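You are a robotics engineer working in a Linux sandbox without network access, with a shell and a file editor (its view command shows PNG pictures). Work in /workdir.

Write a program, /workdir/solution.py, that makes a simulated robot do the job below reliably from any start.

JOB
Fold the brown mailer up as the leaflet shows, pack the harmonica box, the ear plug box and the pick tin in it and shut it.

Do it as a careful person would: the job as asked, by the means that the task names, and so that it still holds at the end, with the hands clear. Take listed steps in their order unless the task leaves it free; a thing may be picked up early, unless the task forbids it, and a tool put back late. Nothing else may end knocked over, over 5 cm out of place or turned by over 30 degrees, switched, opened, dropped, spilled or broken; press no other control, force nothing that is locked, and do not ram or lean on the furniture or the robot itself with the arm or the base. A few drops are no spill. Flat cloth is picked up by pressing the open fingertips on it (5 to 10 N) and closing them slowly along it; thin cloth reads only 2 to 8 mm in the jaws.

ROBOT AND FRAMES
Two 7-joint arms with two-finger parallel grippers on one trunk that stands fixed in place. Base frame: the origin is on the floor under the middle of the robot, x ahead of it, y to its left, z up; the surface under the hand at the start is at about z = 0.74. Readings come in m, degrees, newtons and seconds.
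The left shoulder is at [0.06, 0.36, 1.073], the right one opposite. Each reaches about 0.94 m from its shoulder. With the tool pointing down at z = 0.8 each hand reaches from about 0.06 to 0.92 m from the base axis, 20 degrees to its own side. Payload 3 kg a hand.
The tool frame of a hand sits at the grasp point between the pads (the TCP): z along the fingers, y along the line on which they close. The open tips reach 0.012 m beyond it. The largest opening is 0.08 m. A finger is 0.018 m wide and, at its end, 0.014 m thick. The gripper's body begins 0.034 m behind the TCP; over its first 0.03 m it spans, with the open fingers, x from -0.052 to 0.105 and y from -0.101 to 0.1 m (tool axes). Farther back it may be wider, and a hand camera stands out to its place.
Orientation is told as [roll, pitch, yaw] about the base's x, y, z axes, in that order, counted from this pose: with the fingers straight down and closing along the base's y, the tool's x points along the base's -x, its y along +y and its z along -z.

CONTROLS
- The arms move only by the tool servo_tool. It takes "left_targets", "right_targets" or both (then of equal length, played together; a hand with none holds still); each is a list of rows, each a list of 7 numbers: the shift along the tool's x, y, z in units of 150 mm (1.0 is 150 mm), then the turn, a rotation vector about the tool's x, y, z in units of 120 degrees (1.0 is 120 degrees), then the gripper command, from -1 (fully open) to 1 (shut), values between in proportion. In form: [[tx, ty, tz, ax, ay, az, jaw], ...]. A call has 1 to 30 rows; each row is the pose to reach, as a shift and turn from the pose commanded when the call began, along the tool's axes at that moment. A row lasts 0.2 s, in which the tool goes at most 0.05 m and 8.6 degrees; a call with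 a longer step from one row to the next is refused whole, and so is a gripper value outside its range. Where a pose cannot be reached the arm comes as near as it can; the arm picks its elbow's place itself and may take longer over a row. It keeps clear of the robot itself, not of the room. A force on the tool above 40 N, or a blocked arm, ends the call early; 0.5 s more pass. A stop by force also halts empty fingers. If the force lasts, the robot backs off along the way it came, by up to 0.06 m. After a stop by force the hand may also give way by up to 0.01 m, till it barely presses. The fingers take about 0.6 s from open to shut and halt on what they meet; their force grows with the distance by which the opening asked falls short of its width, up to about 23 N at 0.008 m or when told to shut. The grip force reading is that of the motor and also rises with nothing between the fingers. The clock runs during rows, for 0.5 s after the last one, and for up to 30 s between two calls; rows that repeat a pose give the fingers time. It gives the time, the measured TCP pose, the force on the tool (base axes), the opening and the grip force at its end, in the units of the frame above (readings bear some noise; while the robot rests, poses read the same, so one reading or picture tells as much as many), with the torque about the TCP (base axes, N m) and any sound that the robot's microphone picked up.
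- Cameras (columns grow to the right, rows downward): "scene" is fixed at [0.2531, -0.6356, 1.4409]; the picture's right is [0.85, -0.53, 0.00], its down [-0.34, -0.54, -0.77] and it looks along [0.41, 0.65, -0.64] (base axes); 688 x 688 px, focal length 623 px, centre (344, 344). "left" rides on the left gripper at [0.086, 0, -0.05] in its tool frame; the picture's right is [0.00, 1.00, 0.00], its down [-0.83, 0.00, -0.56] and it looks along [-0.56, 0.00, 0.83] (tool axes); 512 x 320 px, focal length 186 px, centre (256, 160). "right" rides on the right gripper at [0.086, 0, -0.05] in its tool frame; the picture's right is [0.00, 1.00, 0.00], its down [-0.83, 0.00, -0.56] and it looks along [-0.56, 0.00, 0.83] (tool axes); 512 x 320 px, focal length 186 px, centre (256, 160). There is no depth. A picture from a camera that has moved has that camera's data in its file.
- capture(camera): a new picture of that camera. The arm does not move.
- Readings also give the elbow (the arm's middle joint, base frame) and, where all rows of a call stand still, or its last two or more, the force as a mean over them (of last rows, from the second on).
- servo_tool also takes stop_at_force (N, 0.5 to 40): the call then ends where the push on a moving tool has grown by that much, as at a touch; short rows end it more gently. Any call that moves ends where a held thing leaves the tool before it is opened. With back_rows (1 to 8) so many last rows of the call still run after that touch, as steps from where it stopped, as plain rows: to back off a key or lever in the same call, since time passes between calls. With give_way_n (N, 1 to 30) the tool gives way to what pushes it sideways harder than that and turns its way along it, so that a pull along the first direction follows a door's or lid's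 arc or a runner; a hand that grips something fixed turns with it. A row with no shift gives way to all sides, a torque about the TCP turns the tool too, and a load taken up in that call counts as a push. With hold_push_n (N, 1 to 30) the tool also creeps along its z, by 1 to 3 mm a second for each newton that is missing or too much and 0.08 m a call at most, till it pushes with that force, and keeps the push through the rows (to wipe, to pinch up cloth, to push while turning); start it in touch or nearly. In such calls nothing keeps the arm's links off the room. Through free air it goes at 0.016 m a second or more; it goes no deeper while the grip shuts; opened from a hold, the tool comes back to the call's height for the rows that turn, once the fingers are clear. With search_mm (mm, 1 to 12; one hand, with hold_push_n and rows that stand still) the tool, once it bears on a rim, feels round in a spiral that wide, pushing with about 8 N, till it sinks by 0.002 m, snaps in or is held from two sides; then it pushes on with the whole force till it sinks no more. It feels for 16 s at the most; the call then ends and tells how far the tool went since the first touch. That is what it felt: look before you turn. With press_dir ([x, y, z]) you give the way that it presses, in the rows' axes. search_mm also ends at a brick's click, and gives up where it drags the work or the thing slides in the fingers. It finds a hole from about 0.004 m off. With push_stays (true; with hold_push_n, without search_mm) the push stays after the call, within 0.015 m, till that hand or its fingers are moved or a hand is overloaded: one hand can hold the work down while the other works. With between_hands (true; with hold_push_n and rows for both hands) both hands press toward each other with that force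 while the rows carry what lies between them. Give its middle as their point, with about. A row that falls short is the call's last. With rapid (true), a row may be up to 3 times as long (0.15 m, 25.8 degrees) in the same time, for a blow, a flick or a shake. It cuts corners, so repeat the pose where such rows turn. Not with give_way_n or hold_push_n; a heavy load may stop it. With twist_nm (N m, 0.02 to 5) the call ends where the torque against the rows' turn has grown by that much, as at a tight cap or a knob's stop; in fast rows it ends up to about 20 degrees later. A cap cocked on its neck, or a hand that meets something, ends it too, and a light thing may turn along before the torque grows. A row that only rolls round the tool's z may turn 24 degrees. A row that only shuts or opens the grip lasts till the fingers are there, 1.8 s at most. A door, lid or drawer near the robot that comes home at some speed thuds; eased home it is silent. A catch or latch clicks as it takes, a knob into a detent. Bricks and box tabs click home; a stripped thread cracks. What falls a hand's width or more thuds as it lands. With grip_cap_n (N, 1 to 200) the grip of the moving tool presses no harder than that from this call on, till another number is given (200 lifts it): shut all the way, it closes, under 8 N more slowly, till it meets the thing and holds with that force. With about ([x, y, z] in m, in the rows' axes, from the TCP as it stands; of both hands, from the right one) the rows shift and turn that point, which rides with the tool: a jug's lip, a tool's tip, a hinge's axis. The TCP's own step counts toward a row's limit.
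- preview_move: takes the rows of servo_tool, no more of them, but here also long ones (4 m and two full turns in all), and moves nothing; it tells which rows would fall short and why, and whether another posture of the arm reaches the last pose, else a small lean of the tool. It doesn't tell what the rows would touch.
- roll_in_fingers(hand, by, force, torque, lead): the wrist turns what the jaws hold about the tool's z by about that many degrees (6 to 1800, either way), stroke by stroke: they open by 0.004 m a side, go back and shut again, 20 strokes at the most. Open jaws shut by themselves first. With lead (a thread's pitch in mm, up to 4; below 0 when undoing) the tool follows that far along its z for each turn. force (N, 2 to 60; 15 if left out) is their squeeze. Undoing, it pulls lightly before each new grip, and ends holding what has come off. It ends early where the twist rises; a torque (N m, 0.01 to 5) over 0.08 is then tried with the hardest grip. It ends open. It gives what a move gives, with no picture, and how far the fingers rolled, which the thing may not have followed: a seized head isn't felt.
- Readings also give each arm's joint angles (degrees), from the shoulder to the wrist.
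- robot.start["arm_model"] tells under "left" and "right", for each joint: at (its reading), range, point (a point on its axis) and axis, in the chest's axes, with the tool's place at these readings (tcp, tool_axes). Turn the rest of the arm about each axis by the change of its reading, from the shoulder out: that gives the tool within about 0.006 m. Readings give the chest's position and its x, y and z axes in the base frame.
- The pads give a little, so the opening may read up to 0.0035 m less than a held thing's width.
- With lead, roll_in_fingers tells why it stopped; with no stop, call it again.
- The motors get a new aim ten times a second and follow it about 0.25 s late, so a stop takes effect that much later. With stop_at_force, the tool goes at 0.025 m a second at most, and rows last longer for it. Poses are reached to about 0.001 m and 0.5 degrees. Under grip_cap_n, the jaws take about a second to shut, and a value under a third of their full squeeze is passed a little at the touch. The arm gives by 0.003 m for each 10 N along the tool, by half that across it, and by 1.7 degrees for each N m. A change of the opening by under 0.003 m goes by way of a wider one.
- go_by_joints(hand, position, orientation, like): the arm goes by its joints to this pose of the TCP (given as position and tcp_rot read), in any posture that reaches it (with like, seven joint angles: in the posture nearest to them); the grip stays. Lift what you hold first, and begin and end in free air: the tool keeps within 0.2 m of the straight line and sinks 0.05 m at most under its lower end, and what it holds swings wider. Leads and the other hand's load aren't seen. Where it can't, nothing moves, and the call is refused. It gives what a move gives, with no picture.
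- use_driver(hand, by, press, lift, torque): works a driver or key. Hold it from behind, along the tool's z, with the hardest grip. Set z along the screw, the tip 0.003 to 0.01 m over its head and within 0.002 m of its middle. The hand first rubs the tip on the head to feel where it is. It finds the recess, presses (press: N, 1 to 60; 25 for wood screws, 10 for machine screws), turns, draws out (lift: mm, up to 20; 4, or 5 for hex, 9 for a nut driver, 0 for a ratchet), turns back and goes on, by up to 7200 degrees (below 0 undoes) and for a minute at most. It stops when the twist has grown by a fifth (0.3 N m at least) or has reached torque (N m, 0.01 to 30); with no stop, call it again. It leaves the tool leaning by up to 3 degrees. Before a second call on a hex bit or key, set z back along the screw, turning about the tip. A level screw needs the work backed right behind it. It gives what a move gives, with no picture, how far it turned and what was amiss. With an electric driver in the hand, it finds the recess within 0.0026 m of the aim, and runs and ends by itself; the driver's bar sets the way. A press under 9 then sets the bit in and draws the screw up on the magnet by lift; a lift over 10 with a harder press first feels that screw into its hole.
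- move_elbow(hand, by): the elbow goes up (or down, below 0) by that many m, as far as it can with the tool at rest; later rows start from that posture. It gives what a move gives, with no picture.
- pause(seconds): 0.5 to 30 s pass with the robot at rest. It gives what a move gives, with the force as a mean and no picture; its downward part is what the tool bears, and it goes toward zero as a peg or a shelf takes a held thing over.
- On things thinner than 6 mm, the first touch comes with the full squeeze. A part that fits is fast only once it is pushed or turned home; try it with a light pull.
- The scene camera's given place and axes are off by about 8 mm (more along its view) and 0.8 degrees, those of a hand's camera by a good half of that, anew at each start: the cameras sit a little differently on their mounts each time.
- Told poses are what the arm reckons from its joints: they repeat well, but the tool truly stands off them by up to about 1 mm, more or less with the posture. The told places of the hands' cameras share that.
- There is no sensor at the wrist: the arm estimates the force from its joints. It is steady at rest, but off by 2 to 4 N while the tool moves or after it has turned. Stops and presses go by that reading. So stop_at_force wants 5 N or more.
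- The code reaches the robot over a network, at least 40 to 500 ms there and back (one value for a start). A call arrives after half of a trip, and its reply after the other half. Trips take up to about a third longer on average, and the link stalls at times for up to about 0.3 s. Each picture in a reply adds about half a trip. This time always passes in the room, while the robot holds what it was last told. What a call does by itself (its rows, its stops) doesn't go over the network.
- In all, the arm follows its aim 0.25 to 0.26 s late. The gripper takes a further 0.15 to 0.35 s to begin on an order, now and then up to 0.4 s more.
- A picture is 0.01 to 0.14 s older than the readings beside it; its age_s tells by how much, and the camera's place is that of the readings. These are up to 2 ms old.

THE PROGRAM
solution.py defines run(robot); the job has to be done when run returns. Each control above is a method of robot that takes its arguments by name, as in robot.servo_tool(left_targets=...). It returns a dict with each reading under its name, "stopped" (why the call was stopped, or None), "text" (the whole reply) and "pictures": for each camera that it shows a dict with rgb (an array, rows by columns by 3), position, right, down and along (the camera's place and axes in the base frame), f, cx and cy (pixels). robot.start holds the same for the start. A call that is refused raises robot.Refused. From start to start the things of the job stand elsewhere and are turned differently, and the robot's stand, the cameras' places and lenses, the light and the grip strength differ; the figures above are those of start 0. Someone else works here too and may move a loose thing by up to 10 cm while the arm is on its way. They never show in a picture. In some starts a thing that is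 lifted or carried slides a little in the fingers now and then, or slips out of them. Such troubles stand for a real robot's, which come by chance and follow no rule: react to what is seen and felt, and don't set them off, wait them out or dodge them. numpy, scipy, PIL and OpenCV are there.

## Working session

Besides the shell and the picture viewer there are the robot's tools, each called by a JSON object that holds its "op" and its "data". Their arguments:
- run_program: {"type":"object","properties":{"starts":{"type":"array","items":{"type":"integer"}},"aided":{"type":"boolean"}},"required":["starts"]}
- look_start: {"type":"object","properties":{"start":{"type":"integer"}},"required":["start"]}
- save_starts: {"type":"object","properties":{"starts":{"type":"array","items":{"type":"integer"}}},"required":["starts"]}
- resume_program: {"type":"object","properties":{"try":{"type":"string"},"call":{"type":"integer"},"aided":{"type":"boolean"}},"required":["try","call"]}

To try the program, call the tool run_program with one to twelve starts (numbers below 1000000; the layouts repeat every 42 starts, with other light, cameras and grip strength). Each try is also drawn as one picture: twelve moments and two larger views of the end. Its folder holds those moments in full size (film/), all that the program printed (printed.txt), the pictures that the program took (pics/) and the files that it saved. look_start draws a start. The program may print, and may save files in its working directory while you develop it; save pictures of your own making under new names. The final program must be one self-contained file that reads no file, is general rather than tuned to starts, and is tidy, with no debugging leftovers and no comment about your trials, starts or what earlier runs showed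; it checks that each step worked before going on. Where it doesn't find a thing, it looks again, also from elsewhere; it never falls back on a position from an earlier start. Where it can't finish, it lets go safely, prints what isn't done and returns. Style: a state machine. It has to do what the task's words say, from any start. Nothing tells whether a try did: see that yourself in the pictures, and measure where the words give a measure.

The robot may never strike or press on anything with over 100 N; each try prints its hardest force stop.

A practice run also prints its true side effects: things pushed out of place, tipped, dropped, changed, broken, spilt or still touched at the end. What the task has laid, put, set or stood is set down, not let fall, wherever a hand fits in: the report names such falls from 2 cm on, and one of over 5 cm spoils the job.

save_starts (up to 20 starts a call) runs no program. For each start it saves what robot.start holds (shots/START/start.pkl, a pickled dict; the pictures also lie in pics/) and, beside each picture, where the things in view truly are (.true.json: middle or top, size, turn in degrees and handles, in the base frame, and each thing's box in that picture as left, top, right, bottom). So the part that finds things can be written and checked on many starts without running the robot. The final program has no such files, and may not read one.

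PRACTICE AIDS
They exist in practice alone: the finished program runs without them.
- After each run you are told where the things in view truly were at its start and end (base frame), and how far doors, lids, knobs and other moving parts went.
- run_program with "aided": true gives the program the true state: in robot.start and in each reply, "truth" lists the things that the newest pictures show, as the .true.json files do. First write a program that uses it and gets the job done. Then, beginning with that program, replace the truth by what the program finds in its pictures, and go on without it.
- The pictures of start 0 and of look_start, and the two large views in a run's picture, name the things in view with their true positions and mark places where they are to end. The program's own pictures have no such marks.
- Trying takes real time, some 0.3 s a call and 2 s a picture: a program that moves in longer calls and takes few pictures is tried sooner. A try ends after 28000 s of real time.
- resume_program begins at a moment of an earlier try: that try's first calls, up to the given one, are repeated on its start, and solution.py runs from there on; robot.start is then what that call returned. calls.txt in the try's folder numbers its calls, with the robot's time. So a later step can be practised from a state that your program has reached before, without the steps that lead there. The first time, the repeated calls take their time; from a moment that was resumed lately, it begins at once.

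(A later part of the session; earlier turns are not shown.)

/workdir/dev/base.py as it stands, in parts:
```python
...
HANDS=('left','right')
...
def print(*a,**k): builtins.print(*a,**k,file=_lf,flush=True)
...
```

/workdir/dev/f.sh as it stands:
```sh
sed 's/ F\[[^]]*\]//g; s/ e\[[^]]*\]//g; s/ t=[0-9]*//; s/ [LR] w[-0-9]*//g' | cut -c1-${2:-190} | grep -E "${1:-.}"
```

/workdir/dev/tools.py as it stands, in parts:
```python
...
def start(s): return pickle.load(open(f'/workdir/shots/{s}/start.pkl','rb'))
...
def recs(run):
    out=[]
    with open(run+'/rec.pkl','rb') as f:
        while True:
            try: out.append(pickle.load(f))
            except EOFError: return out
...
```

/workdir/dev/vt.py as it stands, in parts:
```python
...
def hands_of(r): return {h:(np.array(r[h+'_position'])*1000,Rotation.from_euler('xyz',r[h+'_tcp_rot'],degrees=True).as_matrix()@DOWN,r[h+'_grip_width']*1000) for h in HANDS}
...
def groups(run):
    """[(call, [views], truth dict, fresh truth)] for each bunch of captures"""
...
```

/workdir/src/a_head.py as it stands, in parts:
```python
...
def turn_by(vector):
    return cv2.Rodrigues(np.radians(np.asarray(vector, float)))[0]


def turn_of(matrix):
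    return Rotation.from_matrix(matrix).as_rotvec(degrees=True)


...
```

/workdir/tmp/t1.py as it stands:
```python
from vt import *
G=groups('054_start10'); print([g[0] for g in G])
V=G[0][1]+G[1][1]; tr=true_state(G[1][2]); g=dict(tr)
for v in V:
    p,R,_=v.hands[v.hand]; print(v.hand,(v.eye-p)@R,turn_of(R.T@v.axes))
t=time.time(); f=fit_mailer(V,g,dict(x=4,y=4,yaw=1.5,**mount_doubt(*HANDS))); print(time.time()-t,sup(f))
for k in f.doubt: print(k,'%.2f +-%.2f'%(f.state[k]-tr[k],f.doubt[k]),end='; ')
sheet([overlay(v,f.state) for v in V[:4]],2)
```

```bash
cd /workdir && cat dev/tools.py && rm -f v/a.png && PYTHONPATH=dev:$PYTHONPATH python3 tmp/t1.py 2>&1 | tail -30
```

```text
import pickle,json,glob,numpy as np,cv2
from PIL import Image
def proj(pic,P):
    d=np.asarray(P,float)-pic['position']; z=d@pic['along']
    return np.stack([pic['cx']+pic['f']*(d@pic['right'])/z,pic['cy']+pic['f']*(d@pic['down'])/z],-1),z
def ortho(pic,c,a,xr,yr,res,z=0.743):
    xs=np.arange(xr[1],xr[0],-res); ys=np.arange(yr[1],yr[0],-res)
    X,Y=np.meshgrid(xs,ys,indexing='ij')
    P=np.stack([c[0]+np.cos(a)*X-np.sin(a)*Y,c[1]+np.sin(a)*X+np.cos(a)*Y,0*X+z],-1)
    uv,d=proj(pic,P); uv[d<0]=-9
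    return cv2.remap(pic['rgb'],(uv[...,0]-.5).astype('f4'),(uv[...,1]-.5).astype('f4'),cv2.INTER_CUBIC)
def truth(s):
    T={}
    for f in glob.glob(f'/workdir/shots/{s}/pics/*.true.json'):
        for t in json.load(open(f))['things']: T[t['name']]=t
    return T
def start(s): return pickle.load(open(f'/workdir/shots/{s}/start.pkl','rb'))
def loadpic(path):
    p={k:(np.array(v) if isinstance(v,list) else v) for k,v in json.load(open(path[:-4]+'.json')).items()}
    p['rgb']=np.array(Image.open(path).convert('RGB')); return p
def sheet(ims,cols,path='/workdir/v/a.png',labels=None):
    h=max(i.shape[0] for i in ims); w=max(i.shape[1] for i in ims)
    rows=-(-len(ims)//cols); out=np.zeros((rows*h,cols*w,3),'u1')
    for k,i in enumerate(ims):
        i=np.ascontiguousarray(i).copy()
        if labels: cv2.putText(i,str(labels[k]),(3,14),0,0.5,(0,0,0),3); cv2.putText(i,str(labels[k]),(3,14),0,0.5,(255,255,0),1)
        out[k//cols*h:k//cols*h+i.shape[0],k%cols*w:k%cols*w+i.shape[1]]=i
    Image.fromarray(out).save(path)
def recs(run):
    out=[]
    with open(run+'/rec.pkl','rb') as f:
        while True:
            try: out.append(pickle.load(f))
            except EOFError: return out
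def lastrun(k=-1): return sorted(glob.glob('/workdir/runs/*'),key=lambda s:int(s.split('/')[-1].split('_')[0]))[k]
[1, 6, 16, 23, 31, 35, 40, 50, 56, 61, 69, 79, 84, 89, 98, 109, 114, 119, 128, 138, 145, 154, 171, 176, 182, 191, 208, 220, 225, 230, 241, 254, 260, 267, 272, 276, 283, 288, 292, 299, 304, 314, 318, 322, 326, 330, 335, 340, 344, 348, 354]
right [ 86.5    1.05 -50.9 ] [-26.69 -26.68  87.09]
left [ 86.69  -0.1  -50.95] [-26.75 -26.68  87.12]
left [ 86.59   0.2  -50.38] [-26.76 -26.7   87.  ]
right [ 85.09  -0.6  -50.45] [-26.93 -26.68  87.07]
left [ 86.99   0.2  -50.26] [-26.83 -26.77  86.97]
0.2518787384033203 0.50/1942
x -0.83 +-1.13; y 0.31 +-0.67; yaw -0.03 +-0.15; left camera x -4.56 +-0.83; left camera y -1.79 +-1.39; left camera z 2.81 +-0.80; left camera rx 0.01 +-0.07; left camera ry -0.05 +-0.10; left camera rz -0.25 +-0.15; left camera lens 0.46 +-0.39; left camera k1 0.30 +-0.21; right camera x -3.18 +-0.99; right camera y 0.08 +-1.75; right camera z -1.34 +-2.34; right camera rx 0.03 +-0.22; right camera ry 0.28 +-0.13; right camera rz -0.10 +-0.15; right camera lens -0.10 +-0.65; right camera k1 0.46 +-0.30; 
```

```bash
cd /workdir && cat dev/sim.py dev/ls.py dev/g.sh dev/mk.sh
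```

```text
"""My own rough stand-in for the robot, for planning motions."""
import numpy as np, mujoco, cv2, sys, pickle
from scipy.spatial.transform import Rotation as Rot
from scipy.spatial import ConvexHull
sys.path.insert(0,'/workdir/dev')
import tools
R0=np.diag([-1.,1.,-1.])
def rmat(v): return Rot.from_rotvec(v).as_matrix()
def rvec(R): return Rot.from_matrix(R).as_rotvec()
def rect(x0,x1,y0,y1): return [(x0,y0),(x1,y0),(x1,y1),(x0,y1)]
# name: parent, pivot, axis, crease length, outline
PAN={'base':(None,(0,0),None,0,rect(-49,49,-88.2,88.2)),
 'FW':('base',(-49,0),(0,1,0),170,rect(-123,-49,-86,86)),
 'BW':('base',(49,0),(0,-1,0),170,rect(49,122.1,-86,86)),
 'LID':('BW',(122.1,0),(0,-1,0),154,rect(122.1,216.6,-78,78)),
 'TF':('LID',(216.6,0),(0,-1,0),144,[(216.6,-72),(257,-72),(275,-65),(282,-47),(282,47),(275,65),(257,72),(216.6,72)])}
for n,s in(('L',1),('R',-1)):
    m=lambda P,sx=1:[(sx*x,s*y) for x,y in P]
    ear=[(52.5,84.8),(119.5,84.8),(119,104),(104,129),(56,129),(52.5,125)]
    PAN[n+'FE']=('FW',(-86,s*84.8),(s,0,0),67,m(ear,-1))
    PAN[n+'BE']=('BW',(86,s*84.8),(s,0,0),67,m(ear))
    PAN[n+'O']=('base',(0,s*88.2),(s,0,0),100,m(rect(-50.5,50.5,88.2,161.3)))
    PAN[n+'T']=(n+'O',(0,s*161.3),(s,0,0),101,m(rect(-46,46,161.3,168.1)))
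    PAN[n+'I']=(n+'T',(0,s*168.1),(s,0,0),92,m([(-46,168.1),(46,168.1),(43,239.3),(-43,239.3)]))
    PAN[n+'W']=('LID',(168,s*77.2),(s,0,0),84,m([(126,77.2),(209,77.2),(186,140.5),(165,140.5),(146,121),(133,100)]))
LONG={'FW':'front wall','BW':'back wall','LID':'lid','TF':'tuck flap'}
for n,w in(('L','left'),('R','right')):
    LONG.update({n+'FE':w+' front ear',n+'BE':w+' back ear',n+'O':w+' outer wall',n+'T':w+' wall top',n+'I':w+' inner wall',n+'W':w+' lid wing'})
def slab(P,t=1.5): return np.array([(x,y,z) for x,y in P for z in(-t,t)],float)
def stack(L): return np.array([(sx*x,y,z) for z,x,y0,y1 in L for sx in(-1,1) for y in(y0,y1)],float)
def cyl(r,z0,z1,n=12): return np.array([(r*np.cos(a),r*np.sin(a),z) for a in np.arange(n)*2*np.pi/n for z in(z0,z1)])
def box(c,h,R=np.eye(3)): return np.array([(a,b,d) for a in(-1,1) for b in(-1,1) for d in(-1,1)])*h@R.T+c
Rs=rmat([0,np.radians(55),0])
HAND={'body':stack([(-34,17,-92,92),(-40,21,-101,100),(-85,26,-103,100),(-104,31,-96,70)]),'l7':cyl(44,-108,-290),
 'pilot':stack([(-108,22,-88,0),(-140,22,-88,0)]),
 'blk':box([-40,0,-65],[12,16,21]),'cam':box([86,0,-50],[14,14,14],Rs),'stalk':box([52,0,-74],[5,5,35],Rs)}
FING={'tip':stack([(12,8.7,0,13.5),(-6,8.8,0,14.5)]),'root':stack([(-6,8.8,8,14.5),(-27,10.5,17,26),(-36,10.5,17,26)])}
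ITEMS={'harmonica box':(106,32,22,.05,(40,70,170)),'ear plug box':(68,48,18,.02,(40,150,70)),'pick tin':(61,37,17,.02,(200,40,40))}
class Refused(Exception): pass
def fk(mod,q):
    R=np.eye(3); t=np.zeros(3); P=[];Ax=[]
    for p,a,d in zip(mod['point'],mod['axis'],np.radians(np.array(q)-mod['at'])):
        p=np.array(p);a=np.array(a); P.append(R@p+t); Ax.append(R@a)
        r=rmat(a*d); t=t+R@(p-r@p); R=R@r
    o=np.array([0,0,1.073])
    return R@mod['tcp']+t+o,R@np.array(mod['tool_axes']).T,np.array(P)+o,np.array(Ax)
def ik(mod,q,p,R):
    rg=np.array(mod['range']); q=np.array(q,float); mid=rg.mean(1); hw=(rg[:,1]-rg[:,0])/2
    for it in range(40):
        t,Rc,P,Ax=fk(mod,q); e=np.r_[p-t,0.3*rvec(R@Rc.T)]
        if it>1 and np.abs(e).max()<3e-4: break
        J=np.vstack([np.cross(Ax,t-P).T,0.3*Ax.T]); Ji=J.T@np.linalg.inv(J@J.T+1e-4*np.eye(6))
        g=-np.sign(q-mid)*np.radians(np.maximum(0,np.abs(q-mid)-hw+20))*.12*(it<1)
        q=np.clip(q+np.clip(np.degrees(Ji@e+(np.eye(7)-Ji@J)@g),-12,12),rg[:,0],rg[:,1])
    return q,np.linalg.norm(e)
from scipy.spatial import cKDTree
def cloud(V,step):
    H=ConvexHull(V); out=[]
    for a,b,c in V[H.simplices]:
        n=int(max(np.linalg.norm(a-b),np.linalg.norm(a-c),np.linalg.norm(b-c))/step)+1
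        out+=[a+(b-a)*i/n+(c-a)*j/n for i in range(n+1) for j in range(n+1-i)]
    out=np.array(out); return out[np.unique(np.round(out/step),axis=0,return_index=True)[1]]/1000
CL={k:cloud(V,14) for k,V in {**HAND,'tip':box([0,0,-11],[9,20,23]),'wrist':cyl(52,-125,50),'fore':cyl(55,0,390)}.items()}; CN=np.concatenate([[k]*len(v) for k,v in CL.items()])
def zto(z): z=z/np.linalg.norm(z); x=np.cross(z,[.3,.1,.9]); x/=np.linalg.norm(x); return np.array([x,np.cross(z,x),z])
def armcloud(mod,q):
    t,R,P,Ax=fk(mod,q)
    return np.vstack([v@zto(Ax[5])+P[5] if k=='wrist' else v@zto(P[3]-P[5])+P[5] if k=='fore' else v@R.T+t for k,v in CL.items()])
def clearance(mod,q):
    a,b=armcloud(mod['left'],q['left']),armcloud(mod['right'],q['right']); d,j=cKDTree(a).query(b,distance_upper_bound=.06); i=d.argmin()
    return (d[i]*1000,CN[j[i]]+'/'+CN[i]) if d[i]<1 else (60,'')
class Sim:
    Refused=Refused
    def __init__(s,start=1,pose=None,mu_f=0.6,mu_c=0.5,mu_t=0.55,kk=1.0,angles=None,lock=(),items=True,noslip=3):
        T=tools.truth(start); st=tools.start(start); s.mod=st['arm_model']; s.kk=kk
        s.meshes={}; s.col={}
        def geom(name,V,col,cls,mass=None):
            s.meshes[name]=V/1000; s.col[name]=col
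            return f'<geom name="{name}" type="mesh" mesh="{name}" class="{cls}"'+(f' mass="{mass}"' if mass else '')+'/>'
        def body(n):
            par,pv,ax,L,P=PAN[n]; V=slab(P)-[*pv,0]
            g=geom(n,V,(190,145,95),'card',max(ConvexHull(P).volume*0.5e-6,5e-4))+''.join(body(k) for k in PAN if PAN[k][0]==n)
            if par is None: return g
            d=(np.array(pv)-PAN[par][1])/1000
            return f'<body name="{n}" pos="{d[0]} {d[1]} 0"><joint name="{n}" axis="{ax[0]} {ax[1]} {ax[2]}" range="-160 160" damping="{L*3e-5}" armature="2e-5" frictionloss="{L*5e-5}"/>{g}</body>'
        if pose is None: pose=(*T['brown mailer']['centre'][:2],T['brown mailer']['yaw']+90)
        sh=np.array(T.get('folded blue baby shirt',{'centre':[.545,-.295,.77]})['centre']); s.off=off=sh-[.545,-.295,.77]
        x=f'<body name="base" pos="{pose[0]} {pose[1]} 0.7415" euler="0 0 {pose[2]}"><freejoint name="base"/>{body("base")}</body>'
        s.boxes={}
        def sbox(n,c,h,col,cls='table',e=''):
            s.boxes[n]=np.array(h); s.col[n]=col
            return f'<geom name="{n}" type="box" pos="{c[0]} {c[1]} {c[2]}" size="{h[0]} {h[1]} {h[2]}" class="{cls}" {e}/>'
        x+='<geom name="table" type="plane" pos="0 0 0.74" size="2 2 .1" class="table"/>'
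        x+=sbox('tabletop',off+[.655,-.3,.72],[.3,.73,.0195],(225,195,130),e='contype="0" conaffinity="0"')
        x+=sbox('shirts',off+[.55,-.295,.76],[.093,.083,.02],(70,120,170))+sbox('leaflet',off+[.775,-.225,.873],[.004,.21,.15],(230,230,230),e='euler="0 28 0"')
        x+=sbox('roomwall',off+[1.0,0,1.2],[.02,1,.46],None)
        for n,(a,b,c,m,col) in ITEMS.items():
            if items and n in T:
                t=T[n]; x+=f'<body name="{n}" pos="{t["centre"][0]} {t["centre"][1]} {0.74+c/2000}" euler="0 0 {t["yaw"]}"><freejoint name="{n}"/>'+sbox(n,[0,0,0],np.array([a,b,c])/2000,col,'card',f'mass="{m}"')+'</body>'
        eq=''
        for h in('left','right'):
            H=h[0]; p=st[h+'_position']
            x+=f'<body name="{h}" pos="{p[0]} {p[1]} {p[2]}" quat="0 0 1 0" gravcomp="1"><freejoint name="{h}"/><inertial pos="0 0 0" mass="3" diaginertia=".03 .03 .03"/>'
            for k,V in HAND.items(): x+=geom(H+'.'+k,V,(50,50,50) if k in('cam','stalk','blk') else (225,225,240) if h=='left' else (240,225,225),'hand')
            for sg,f in((1,'p'),(-1,'m')):
                x+=f'<body name="{H}{f}" gravcomp="1"><joint name="{H}{f}" type="slide" axis="0 {sg} 0" range="0 0.0402" damping="60" armature="0.3"/>'+''.join(geom(f'{H}.{k}{f}',V*[1,sg,1],(60,60,60) if k=='tip' else (170,170,170),'finger',.01) for k,V in FING.items())+'</body>'
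            x+='</body>'; eq+=f'<joint joint1="{H}p" joint2="{H}m" solref="0.004 1"/>'
            x+=f'<body name="{H}w" mocap="true" pos="0 {2 if H=="l" else -2} 2">'+geom(H+'.wrist',cyl(52,-125,50),(200,200,200),'arm'+H)+'</body>'
            x+=f'<body name="{H}f" mocap="true" pos="1 {2 if H=="l" else -2} 2">'+geom(H+'.fore',cyl(55,0,390),(200,200,200),'arm'+H)+'</body>'
        ex=''.join(f'<exclude body1="{a}" body2="{b}"/>' for h in('left','right') for a,b in((h[0]+'p',h[0]+'m'),(h,h[0]+'w'),(h,h[0]+'f')))
        xml=f'''<mujoco><option timestep="0.002" integrator="implicitfast" cone="elliptic" impratio="5" noslip_iterations="{noslip}"/>
<default><geom solref="0.005 1" solimp="0.97 0.995 0.001"/><default class="card"><geom friction="{mu_c}"/></default><default class="table"><geom friction="{mu_t}" priority="1"/></default>
<default class="hand"><geom friction="0.6" priority="2"/></default><default class="arml"><geom friction="0.6"/></default><default class="armr"><geom friction="0.6"/></default><default class="finger"><geom friction="{mu_f}" priority="2"/></default></default>
<asset>{''.join(f'<mesh name="{n}" vertex="{" ".join("%.5f"%v for v in V.ravel())}"/>' for n,V in s.meshes.items())}</asset>
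<worldbody>{x}</worldbody><contact>{ex}</contact><equality>{eq}{''.join(f'<connect name="{n}lock" body1="{n}I" body2="base" anchor="0 {sg*.073} 0" active="false" solref="0.02 1"/>' for n,sg in(("L",1),("R",-1)))}</equality></mujoco>'''
        s.m=m=mujoco.MjModel.from_xml_string(xml); s.d=d=mujoco.MjData(m)
        for n,sg in(('L',1),('R',-1)): m.eq_data[m.eq(n+'lock').id,3:6]=[0,sg*.0814,0]
        s.names=[n for n in PAN if n!='base']; s.jid=[m.joint(n).id for n in s.names]; s.qa=m.jnt_qposadr[s.jid]; s.L=np.array([PAN[n][3] for n in s.names]); s.mx=np.zeros(16); s.rest=np.zeros(16)
        for n,v in (angles or {}).items():
            i=s.names.index(n); v=v if isinstance(v,tuple) else (v,v/.6+14); d.qpos[s.qa[i]]=np.radians(v[0]); s.mx[i]=v[1]; s.rest[i]=.59*max(0,v[1]-14)
        for n in lock: d.eq_active[m.eq(n+'lock').id]=1
        s.cmd={h:[np.array(st[h+'_position']),R0.copy(),0.08] for h in('left','right')}; s.q={h:np.array(s.mod[h]['at']) for h in s.cmd}; s.cap={h:23 for h in s.cmd}
        s.F={h:np.zeros(3) for h in s.cmd}; s.con={}; s.near=(60,''); s.sound=[]; s.frames=[]; s.fast=1; s.path=[]; s.stage=''; s.home=None
        s.hid={h:(m.body(h).id,m.jnt_dofadr[m.joint(h).id],m.jnt_qposadr[m.joint(h[0]+'p').id],m.jnt_dofadr[m.joint(h[0]+'p').id]) for h in s.cmd}
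        for h,(b,v,_,_) in s.hid.items(): m.dof_damping[v:v+3]=130; m.dof_damping[v+3:v+6]=2
        s.gn=[m.geom(i).name for i in range(m.ngeom)]
        mujoco.mj_forward(m,d); s.play({},0.3); s.con={}; s.start=s.reply(); s.start['arm_model']=s.mod
    def play(s,tg,dur):
        m,d=s.m,s.d; n=max(1,int(round(dur/0.004))); a={h:[c[0].copy(),c[1].copy(),c[2]] for h,c in s.cmd.items()}
        qs={}; dq=np.zeros(3); f6=np.zeros(6)
        for h in s.cmd:
            t=tg.get(h,a[h]); q0=np.roll(Rot.from_matrix(a[h][1]).as_quat(),1); q1=np.roll(Rot.from_matrix(t[1]).as_quat(),1)
            qs[h]=(a[h][0],t[0]-a[h][0],q0,q1*np.sign(q0@q1)-q0,t[2]); s.cmd[h]=list(t)
            if h in tg or d.time==0:
                s.q[h],e=ik(s.mod[h],s.q[h],t[0],t[1])
                if e>2e-3: s.con[(h,'UNREACH')]=max(s.con.get((h,'UNREACH'),0),e*1000)
                _,_,P,Ax=fk(s.mod[h],s.q[h])
                for k,z in(('w',Ax[5]),('f',P[3]-P[5])):
                    i=m.body(h[0]+k).mocapid[0]; d.mocap_pos[i]=P[5]; mujoco.mju_quatZ2Vec(d.mocap_quat[i],z/np.linalg.norm(z))
        if tg:
            s.path.append((s.stage,{h:(c[0].copy(),c[1].copy()) for h,c in s.cmd.items()},s.home)); s.home=None
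            for h in tg:
                if s.q[h][5]<8: s.con[(h,'J6LOW')]=max(s.con.get((h,'J6LOW'),0),10-s.q[h][5])
        if tg: s.near=min(s.near,clearance(s.mod,s.q))
        for i in range(n):
            u=(i+1)/n
            for h,(p0,dp,q0,dqq,g) in qs.items():
                b,v,fq,fv=s.hid[h]; R=d.xmat[b].reshape(3,3); e=p0+dp*u-d.xpos[b]; z=R[:,2]
                F=e*[2000,1500,2700]; s.F[h]=-F+130*d.qvel[v:v+3]; q=q0+dqq*u; mujoco.mju_normalize4(q); mujoco.mju_subQuat(dq,q,d.xquat[b])
                d.qfrc_applied[v:v+3]=F; d.qfrc_applied[v+3:v+6]=34*dq
                d.qfrc_applied[fv:fv+2]=min(23,max(-s.cap[h],2900*((g if g>1e-4 else -.008)-d.qpos[fq]-d.qpos[fq+1])))
                m.dof_damping[fv:fv+2]=max(60,abs(d.qfrc_applied[fv])/0.067)
            if i%5==0:
                th=np.degrees(d.qpos[s.qa]); s.mx=np.maximum(s.mx,th)
                s.mx=np.maximum(s.mx,-th); rg=14+.41*np.maximum(0,s.mx-14); ri=14+.48*np.maximum(0,s.mx-14); s.rest=np.clip(s.rest,th-ri,th+ri)
                d_=.545*th-s.rest; s.rest+=np.where((d_*th>0)&(np.abs(th)>20),d_,0)*.02/3*s.fast
                m.qpos_spring[s.qa]=np.radians(s.rest); m.jnt_stiffness[s.jid]=s.kk*s.L/170*np.interp(s.mx,[14,64,90,150],[.12,.09,.082,.075])/np.radians(rg)
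                for k,sg in(('L',1),('R',-1)):
                    e=m.eq(k+'lock').id
                    if not d.eq_active[e]:
                        B=d.body(k+'I'); Z=d.body('base'); tip=(B.xpos+B.xmat.reshape(3,3)[:,1]*sg*.073-Z.xpos)@Z.xmat.reshape(3,3)
                        if tip[1]*sg>.079 and tip[1]*sg<.083 and tip[2]<.005 and max(f[2] for f in s.F.values())>25: d.eq_active[e]=1; s.sound.append('click')
                tot={}
                for j in range(d.ncon):
                    g1,g2=d.contact.geom[j]; k=tuple(sorted((s.gn[g1],s.gn[g2])))
                    if 'table' in k and '.' not in k[0]: continue
                    mujoco.mj_contactForce(m,d,j,f6); tot[k]=tot.get(k,0)+f6[0]
                for k,f in tot.items(): s.con[k]=max(s.con.get(k,0),f)
            mujoco.mj_step(m,d,2)
    def reply(s,stopped=None):
        d=s.d; r={'stopped':stopped,'text':'t: 0'+('\n'+stopped if stopped else '')+''.join('\nheard: '+x for x in s.sound),'t':d.time,'pictures':{}}
        if s.sound: r['sound']='a click'
        s.sound=[]
        for h,(b,v,fq,fv) in s.hid.items():
            r[h+'_position']=d.xpos[b].round(4).tolist(); r[h+'_tcp_rot']=Rot.from_matrix(d.xmat[b].reshape(3,3)@R0).as_euler('xyz',degrees=True).round(2).tolist()
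            r[h+'_wrist_force']=s.F[h].round(1).tolist(); r[h+'_grip_width']=d.qpos[fq]+d.qpos[fq+1]; r[h+'_joint angles']=s.q[h].round(1).tolist(); r[h+'_grasp_force']=max(0,-d.qfrc_applied[fv])
        R=d.body('base').xmat.reshape(3,3)
        T=[{'name':'brown mailer','centre':d.body('base').xpos.tolist(),'yaw':np.degrees(np.arctan2(R[1,0],R[0,0]))-90,'tilt':int(round(np.degrees(np.arccos(min(1,R[2,2])))))}]
        T+=[{'name':'brown mailer '+LONG[n],'now':float(np.degrees(d.qpos[a])),'pivot':d.body(n).xpos.tolist()} for n,a in zip(s.names,s.qa)]
        for n in ITEMS:
            if n in s.boxes:
                R=d.body(n).xmat.reshape(3,3); T.append({'name':n,'centre':d.body(n).xpos.tolist(),'yaw':np.degrees(np.arctan2(R[1,0],R[0,0])),'tilt':int(round(np.degrees(np.arccos(min(1,R[2,2])))))})
        r['truth']=T; r['contacts']=' '.join(f'{a}~{b}:{f:.0f}' for (a,b),f in s.con.items() if f>(.3 if '.' in a+b else 2) and not ('.tip' in a+b and f>9)); s.con={}
        if s.near[0]<22: r['contacts']+=f' NEAR-{s.near[1]}:{-s.near[0]:.0f}'
        s.near=(60,'')
        return r
    def servo_tool(s,left_targets=None,right_targets=None,stop_at_force=None,grip_cap_n=None):
        P={h:np.array(x) for h,x in(('left',left_targets),('right',right_targets)) if x}; a={h:list(s.cmd[h]) for h in P}; F0=dict(s.F); stop=None
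        if grip_cap_n:
            for h in P: s.cap[h]=min(23,grip_cap_n)
        for i in range(len(next(iter(P.values())))):
            tg={h:[a[h][0]+a[h][1]@x[i,:3]*.15,a[h][1]@rmat(np.radians(x[i,3:6]*120)),(1-x[i,6])*.04] for h,x in P.items()}
            mv=max(np.linalg.norm(tg[h][0]-s.cmd[h][0])+np.linalg.norm(rvec(tg[h][1].T@s.cmd[h][1])) for h in P); dg=max(abs(tg[h][2]-s.cmd[h][2]) for h in P)
            s.play(tg,max(0.2,dg/.08*.7) if mv<1e-6 else 0.2)
            for h in s.cmd:
                if np.linalg.norm(s.F[h])>40 or (stop_at_force and h in P and np.linalg.norm(s.F[h]-F0[h])>stop_at_force): stop=f'stopped in row {i+1} ({h} hand): force; commanded pose'
            if stop:
                for h in P: b=s.hid[h][0]; s.cmd[h][:2]=s.d.xpos[b].copy(),s.d.xmat[b].reshape(3,3).copy()
                break
        s.play({},0.3); return s.reply(stop)
    def dump(s,f): pickle.dump((s.d.qpos.copy(),s.d.eq_active.copy(),s.d.time,s.mx,s.rest,s.cmd,s.q,s.cap,s.d.mocap_pos.copy(),s.d.mocap_quat.copy()),open(f,'wb'))
    def restore(s,f):
        s.d.qpos[:],s.d.eq_active[:],s.d.time,s.mx,s.rest,s.cmd,s.q,s.cap,s.d.mocap_pos[:],s.d.mocap_quat[:]=pickle.load(open(f,'rb'))
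        mujoco.mj_forward(s.m,s.d); s.play({},0.1); s.con={}; s.start=s.reply(); s.start['arm_model']=s.mod
    def go_by_joints(s,hand,position,orientation,like):
        p=np.array(position); R=Rot.from_euler('xyz',orientation,degrees=True).as_matrix()@R0; q,e=ik(s.mod[hand],like,p,R); q0=s.q[hand].copy()
        for u in np.linspace(0,1,9)[1:]:
            s.q[hand]=q0+(q-q0)*u; s.play({hand:[*fk(s.mod[hand],s.q[hand])[:2],s.cmd[hand][2]]},.2)
        s.home=hand; s.play({hand:[p,R,s.cmd[hand][2]]},0.4); return s.reply()
    def pause(s,seconds): s.fast=seconds; s.play({},1); s.fast=1; return s.reply()
    def capture(s,camera): r=s.reply(); r['pictures']={camera:None}; return r
    def polys(s,skip=('fore',)):
        if not hasattr(s,'faces'):
            s.faces={n:(V,faces(V)) for n,V in {**s.meshes,**{n:box([0,0,0],h) for n,h in s.boxes.items()}}.items()}
        out=[]
        for n,(V,F) in s.faces.items():
            if s.col[n] is None or n[2:] in skip: continue
            o=s.d.geom(n) if n in s.boxes else s.d.body(int(s.m.geom(n).bodyid[0])); Wd=V@o.xmat.reshape(3,3).T+o.xpos
            out+=[(Wd[f],s.col[n]) for f in F]
        return out
    def shot(s,label,views=((180,15),(90,10),(215,45)),span=.42,size=330,at=(0,0,.1)):
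        B=s.d.body('base'); R=B.xmat.reshape(3,3); a=np.degrees(np.arctan2(R[1,0],R[0,0])); P=s.polys()
        for k,(az,el) in enumerate(views): s.frames.append((render(P,B.xpos+R@at,az+a,el,span,size),label if k==0 else ''))
    def save(s,cols=6,path='/workdir/v/a.png'): tools.sheet([f for f,_ in s.frames],cols,path,[l for _,l in s.frames])
def faces(V):
    H=ConvexHull(V); out=[]; seen=[]
    for e in H.equations:
        if any(np.abs(e-q).max()<1e-5 for q in seen): continue
        seen.append(e); i=np.where(np.abs(V@e[:3]+e[3])<1e-7)[0]; c=V[i]-V[i].mean(0); u=c[0]; w=np.cross(e[:3],u)
        out.append(i[np.argsort(np.arctan2(c@w,c@u))])
    return out
def render(polys,at,az,el,span,size):
    az,el=np.radians([az,el]); e=np.array([np.cos(az)*np.cos(el),np.sin(az)*np.cos(el),np.sin(el)]); r=np.array([-np.sin(az),np.cos(az),0]); C=np.array([r,np.cross(r,e),-e])
    im=np.full((size,size,3),255,'u1'); zb=np.full((size,size),1e9); Y,X=np.mgrid[:size,:size]
    for P,col in polys:
        Q=(P-at)@C.T*size/span+[size/2,size/2,0]; n=np.cross(Q-Q.mean(0),np.roll(Q,-1,0)-Q.mean(0)).sum(0); n/=np.linalg.norm(n)+1e-12
        if n[2]>-1e-3: continue
        mk=np.zeros((size,size),'u1'); q=np.round(Q[:,:2]).astype('i4'); cv2.fillConvexPoly(mk,q,1); cv2.polylines(mk,[q],True,2); y,x=np.nonzero(mk)
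        z=np.clip(Q[0,2]-(n[0]*(x-Q[0,0])+n[1]*(y-Q[0,1]))/n[2],Q[:,2].min(),Q[:,2].max()); ok=z<zb[y,x]; y,x=y[ok],x[ok]; zb[y,x]=z[ok]
        im[y,x]=np.outer(np.where(mk[y,x]==2,.45,1),np.array(col)*(.7+.3*abs(n@[.3,.5,.81])))
    return im
def load(*files):
    g={'__name__':'sol'}; exec(compile(''.join(open('/workdir/dev/'+f).read() for f in files),'sol','exec'),g)
    import builtins; g['print']=builtins.print; return g

def swivel(mod,q,sd):
    t,R,P,Ax=fk(mod,q); a=P[5]-P[1]; a/=np.linalg.norm(a); e=P[3]-P[1]; up=np.array([0,0,1.])-a*a[2]; up/=np.linalg.norm(up)
    return np.degrees(np.arctan2(sd*e@np.cross(up,a),e@up))
def with_swivel(mod,q,p,R,sd,psi):
    q,_=ik(mod,q,p,R)
    for it in range(200):
        t,Rc,P,Ax=fk(mod,q); n=np.linalg.svd(np.vstack([np.cross(Ax,t-P).T,Ax.T]))[2][-1]; a=swivel(mod,q,sd); d=swivel(mod,q+n,sd)-a
        if abs(a-psi)<.5: break
        q,_=ik(mod,q+n*np.clip((psi-a)/d,-4,4),p,R)
    return q
# ls.py from:to "simkw" tags [views]
import sys,os; sys.path.insert(0,'/workdir/dev'); os.chdir('/workdir/tmp')
from sim import *
a,b=sys.argv[1].split(':'); kw=eval('dict(%s)'%sys.argv[2]); tags=sys.argv[3].split(',') if len(sys.argv)>3 else []
vk=eval('dict(%s)'%sys.argv[4]) if len(sys.argv)>4 else {}
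g=load('base.py','m.py'); S=Sim(**kw)
if a: S.restore(a+'.st')
J=g['Job'](S); J.A.shot=lambda t:S.shot(t,**vk) if t in tags else None
if a:
    for h,c in S.cmd.items(): J.A.p[h],J.A.R[h],J.A.gap[h]=c[0]*1000,c[1],c[2]*1000
    J.__dict__.update(pickle.load(open(a+'.js','rb')))
L=g['STAGES']
try:
    for i in range(L.index(a) if a else 0,L.index(b)+1):
        print('--',L[i]); S.stage=L[i]; S.path=[]; getattr(J,L[i])(); pickle.dump((S.path,J.c,J.M),open(L[i]+'.path','wb'))
        if i+1<len(L): S.dump(L[i+1]+'.st'); pickle.dump({k:v for k,v in J.__dict__.items() if k not in('A','robot')},open(L[i+1]+'.js','wb'))
finally:
    if S.frames: S.save()
# g.sh from:to "simkw" regex nlines [tags] [views]
cd /workdir; python3 dev/ls.py "$1" "$2" "${5:-none}" "${6:-}" 2>&1 | sed -E 's/ [A-Za-z]+~[lr]\.tip[pm]:[0-9]\b//g; s/ [LR][OTI]=-?[0-4]\b//g' | sh dev/f.sh "${3:-.}" 170 | head -${4:-30}
cd /workdir; (cat dev/base.py dev/m.py; echo "FROM,TO='$1','$2'") > solution.py
```

View /workdir/v/a.png

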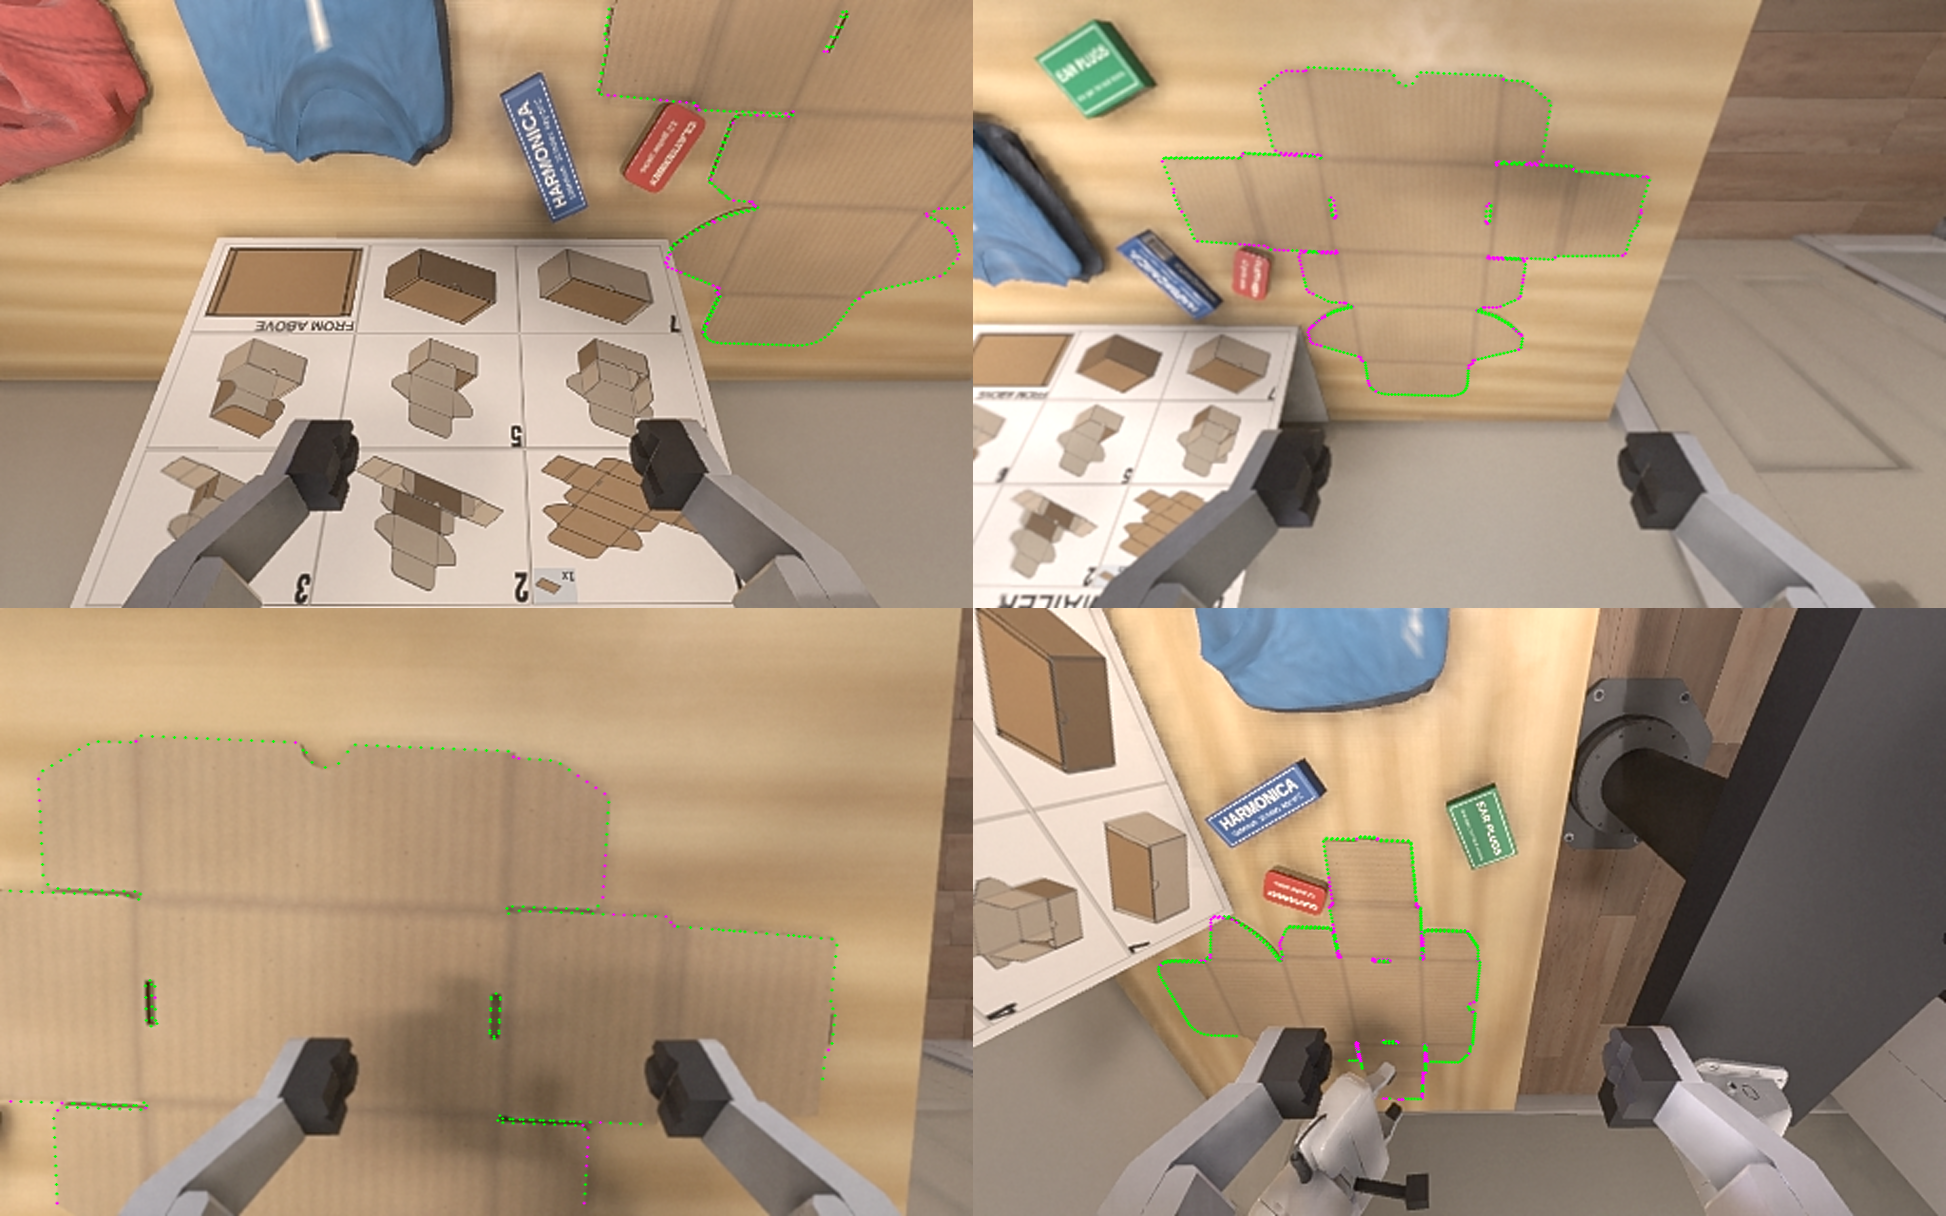

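```bash
cd /workdir && cat > tmp/t2.py <<'E'
from vt import *
G=groups('054_start10')
for h in HANDS:
  n=0
  for g in G[:22]:
    for v in g[1]:
        if v.hand==h:
            p,R,_=v.hands[h]; print(h,g[0],p,v.eye,(v.eye-p)@R, turn_of(v.axes))
print(open(G[1][1][0].file[:-4]+'.json').read()[:700])
for s in range(4):
    st=start(s)
    for h in HANDS:
        pic=st['pictures'][h]; print(s,h,st[h+'_position'],st[h+'_tcp_rot'],np.array(pic['position']).tolist(),np.array(pic['along']).tolist(),pic['f'])
E
PYTHONPATH=dev:$PYTHONPATH python3 tmp/t2.py 2>&1 | cut -c1-220 | awk 'NR<=14||NR>44' | head -60
```

```text
left 1 [ 508.5  197.  1059.2] [ 421.9  196.9 1110.3] [ 86.69  -0.1  -50.95] [107.95 107.9   33.05]
left 6 [542.9 222.3 823.8] [493.4 222.5 910.9] [ 86.59   0.2  -50.38] [125.22 125.38   4.36]
left 6 [542.9 222.3 823.8] [493.  222.5 911. ] [ 86.99   0.2  -50.26] [125.17 125.35   4.46]
left 16 [575.4 187.7 757.3] [673.1 186.8 776.4] [ 85.81   0.04 -50.47] [ 94.88 -95.4  -48.53]
left 23 [575.9 187.5 757.3] [673.5 186.9 776.7] [ 85.7    0.08 -50.57] [ 95.05 -95.23 -48.41]
left 23 [575.9 187.5 757.3] [673.5 186.9 776.7] [ 85.7    0.08 -50.57] [ 95.05 -95.23 -48.41]
left 31 [575.9 187.5 757.3] [673.5 186.8 776.7] [ 85.71   0.01 -50.57] [ 95.   -95.29 -48.44]
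left 35 [572.1 188.  879.7] [669.6 186.9 898. ] [ 85.54  -0.1  -50.25] [ 94.55 -95.23 -49.08]
left 40 [560.4 439.  951.4] [ 604.6  512.6 1002.3] [ 85.94  -0.62 -50.75] [141.24 -39.52 -12.35]
left 50 [553.7 526.7 904.9] [650.4 543.5 920.6] [ 85.62   0.25 -50.49] [ 87.93 -89.81 -29.98]
left 56 [695.2 325.  870.5] [695.9 317.2 970.4] [ 86.32   0.24 -50.89] [-11.64 175.41 -32.13]
left 61 [695.  324.9 870.8] [695.7 317.2 970.7] [ 86.26   0.22 -50.97] [-11.63 175.38 -32.11]
left 69 [634.  458.9 906.3] [ 634.2  451.  1006.3] [ 86.44   0.29 -50.9 ] [ -8.84 175.79 -32.19]
left 79 [502.3 496.8 941.6] [504.9 593.6 968.2] [ 86.47  -0.94 -51.06] [130.6   -2.27  -1.23]
right 138 [435.1 194.3 805.3] [433.5  95.8 802.3] [ 84.83  -0.27 -50.18] [ -1.4  147.58  96.91]
right 145 [435.  194.9 805.2] [433.5  96.2 802.3] [ 84.93  -0.12 -50.39] [ -1.55 147.63  96.95]
right 154 [440.3 194.7 805.6] [437.4  96.4 802.7] [ 84.67  -0.11 -50.1 ] [  2.07 149.62  98.14]
{"position": [0.4934, 0.2225, 0.9109], "right": [-0.0013, 1.0, 0.0009], "down": [0.9977, 0.0012, 0.0686], "along": [0.0686, 0.001, -0.9977], "f": 186.3, "cx": 256.0, "cy": 160.0, "age_s": 0.039}
0 left [0.5067, 0.2681, 1.0325] [0.0, 0.0, 0.0] [0.4199, 0.2682, 1.0835] [0.5626, -0.0022, -0.8267] 186.3
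0 right [0.6063, -0.1854, 1.0041] [0.0, 0.0, 0.0] [0.5204, -0.1842, 1.055] [0.5629, -0.0022, -0.8266] 186.3
1 left [0.5926, 0.3353, 1.0588] [0.0, 0.0, -0.1] [0.5067, 0.3352, 1.1096] [0.5631, 0.0006, -0.8264] 186.3
1 right [0.6701, -0.1758, 1.0142] [0.1, 0.0, -0.1] [0.5834, -0.1769, 1.0652] [0.563, 0.0005, -0.8265] 186.3
2 left [0.6186, 0.2865, 1.0764] [0.0, 0.0, 0.0] [0.5318, 0.2864, 1.127] [0.563, -0.0003, -0.8265] 186.3
2 right [0.5442, -0.2272, 1.056] [0.0, 0.0, 0.0] [0.4575, -0.2262, 1.1067] [0.5623, -0.0009, -0.8269] 186.3
3 left [0.4803, 0.2649, 1.0749] [0.0, 0.0, 0.0] [0.3944, 0.2643, 1.1257] [0.5625, 0.0004, -0.8268] 186.3
3 right [0.5746, -0.1317, 1.0229] [0.1, -0.1, -0.1] [0.4874, -0.132, 1.0738] [0.5642, 0.0006, -0.8256] 186.3
```

```bash
cd /workdir && cat > tmp/t2.py <<'E'
from vt import *
for rn in ('054_start10','054_start29'):
  G=groups(rn); R=recs('/workdir/runs/'+rn); V={}
  for g in G:
    for v in g[1]: V[(g[0],v.hand)]=v
  h='left'; p,Rt,_=hands_of(R[0][2])[h]; last=dict(R[0][2])
  for i,(n,k,r) in enumerate(R[:135]):
    last.update(r)
    if n=='servo_tool' and h+'_targets' in k:
        x=np.array(k[h+'_targets'][-1]); p=p+Rt@x[:3]*150; Rt=Rt@turn_by(x[3:6]*120)
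    if r.get('stopped'): print('STOP',i); break
    if (i,h) in V:
        v=V[i,h]; pm,Rm,_=v.hands[h]
        print(i,'read',pm-p,turn_of(Rm@Rt.T),'cam',v.eye-Rt@[86,0,-50]-p,turn_of(v.axes@np.array([[0,1,0],[-.8267,0,-.5626],[-.5626,0,.8267]])@Rt.T),np.round(last[h+'_wrist_force']))
E
PYTHONPATH=dev:$PYTHONPATH python3 tmp/t2.py 2>&1 | cut -c1-220 | head -60
```

```text
1 read [0. 0. 0.] [0. 0. 0.] cam [-0.69 -0.1   0.95] [ 0.05  0.13 -0.01] [0. 0. 0.]
6 read [-0.09 -0.34  0.1 ] [0.  0.2 0. ] cam [-0.51 -0.14  1.  ] [0.06 0.22 0.09] [-0. -1.  0.]
16 read [ 3.03 -0.33  8.17] [-0.15 -0.56  0.28] cam [2.84 0.15 9.64] [-0.12 -0.49  0.32] [ 0. -2. 18.]
23 read [ 3.53 -0.53  8.17] [-0.15 -0.66  0.48] cam [3.24 0.25 9.94] [-0.12 -0.53  0.52] [ 3. -2. 18.]
31 read [ 3.53 -0.53  8.17] [-0.15 -0.66  0.38] cam [3.24 0.15 9.94] [-0.12 -0.53  0.46] [ 2. -2. 18.]
35 read [-0.19 -0.05  0.57] [ 0.04 -0.16  0.11] cam [-0.59  0.24  1.24] [ 0.03 -0.03  0.15] [-0. -3. -2.]
40 read [ 1.13 -1.04 -0.13] [ 0.1  -0.07 -0.24] cam [ 0.81 -1.04  0.8 ] [ 0.15  0.07 -0.14] [-0. -4. -0.]
50 read [ 0.55 -0.02  0.82] [ 0.19 -0.13  0.14] cam [0.3  0.06 1.74] [ 0.26 -0.02  0.19] [ 2. -4. -1.]
56 read [ 0.34 -0.44  0.35] [ 0.07 -0.1  -0.12] cam [-0.16 -0.06  1.11] [ 0.07  0.03 -0.12] [-1.  4. -0.]
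61 read [ 0.14 -0.54  0.65] [ 0.07 -0.1  -0.12] cam [-0.36 -0.06  1.41] [ 0.08  0.   -0.12] [-3.  2. -1.]
69 read [ 0.89 -0.52  0.35] [ 0.08 -0.22 -0.08] cam [ 0.15 -0.21  1.21] [ 0.08 -0.08 -0.06] [-3.  3. -1.]
79 read [ 0.91 -1.06  0.47] [-0.17 -0.25 -0.11] cam [ 0.06 -0.23  1.09] [-0.11  0.08 -0.02] [-0. -4. -1.]
84 read [0.52 0.68 0.06] [ 0.19 -0.34 -0.14] cam [0.14 0.93 1.09] [ 0.19 -0.25 -0.1 ] [-1. -2. -0.]
89 read [0.55 0.67 4.96] [ 0.09 -0.34  0.11] cam [-0.2   0.82  5.99] [ 0.18 -0.22  0.18] [-2. -6. 15.]
98 read [1.45 1.37 4.96] [-0.21 -0.32  0.11] cam [0.8  1.82 5.19] [-0.1 -0.2  0.1] [-2. -2. 13.]
109 read [2.05 2.37 4.56] [-0.12 -0.51  0.29] cam [0.9  2.72 5.19] [-0.02 -0.37  0.31] [-1. -2. 11.]
114 read [2.75 2.37 4.56] [ 0.19 -0.34  0.41] cam [1.4  3.02 5.59] [ 0.22 -0.26  0.47] [ 1. -2. 11.]
119 read [ 0.23  0.88 -0.06] [-0.2  -0.14 -0.3 ] cam [0.34 1.3  0.47] [-0.16 -0.03 -0.25] [ 0. -2. -2.]
128 read [0.25 0.53 0.32] [ 0.01 -0.2  -0.3 ] cam [0.16 0.93 1.07] [ 0.   -0.08 -0.22] [ 1. -5. -1.]
1 read [0. 0. 0.] [0. 0. 0.] cam [ 0.6  -0.25  0.9 ] [0.03 0.   0.02] [0. 0. 0.]
6 read [ 0.63 -0.65  0.1 ] [ 0.17 -0.1   0.1 ] cam [ 0.61 -0.45  1.1 ] [ 0.14 -0.15  0.17] [-1.  0.  1.]
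16 read [ 3.19 -0.36  7.87] [-0.02 -0.43  0.05] cam [ 4.02 -0.03  9.63] [-0.02 -0.5   0.17] [ 1.  2. 22.]
23 read [ 3.59 -0.26  7.87] [-0.02 -0.53  0.45] cam [4.52 0.37 9.33] [-0.03 -0.56  0.5 ] [ 2.  2. 20.]
31 read [ 3.59 -0.26  7.87] [-0.02 -0.53  0.35] cam [4.52 0.17 9.33] [-0.03 -0.56  0.44] [ 2.  2. 20.]
35 read [-0.05 -0.39  0.27] [-0.05 -0.03 -0.05] cam [ 0.88 -0.26  0.83] [-0.02 -0.04  0.07] [1. 1. 1.]
40 read [-0.06  0.05  0.09] [ 0.19  0.02 -0.02] cam [0.74 0.19 1.29] [ 0.18 -0.02  0.04] [1. 2. 1.]
50 read [ 0.27 -0.46  0.26] [-0.11 -0.05 -0.06] cam [ 1.21 -0.38  1.2 ] [-0.11 -0.14  0.01] [ 3. -0.  2.]
56 read [ 0.84 -0.69  0.11] [0.07 0.05 0.01] cam [ 1.54 -0.18  0.89] [0.11 0.06 0.07] [-1. -0. -1.]
61 read [ 0.34 -0.79  0.51] [ 0.07  0.05 -0.09] cam [ 1.04 -0.18  1.39] [0.12 0.02 0.07] [-2. -2. -2.]
69 read [ 1.86 -1.81  0.7 ] [ 0.19  0.02 -0.07] cam [ 2.11 -1.68  1.67] [ 0.15 -0.01  0.03] [-3. -0. -2.]
STOP 75
```

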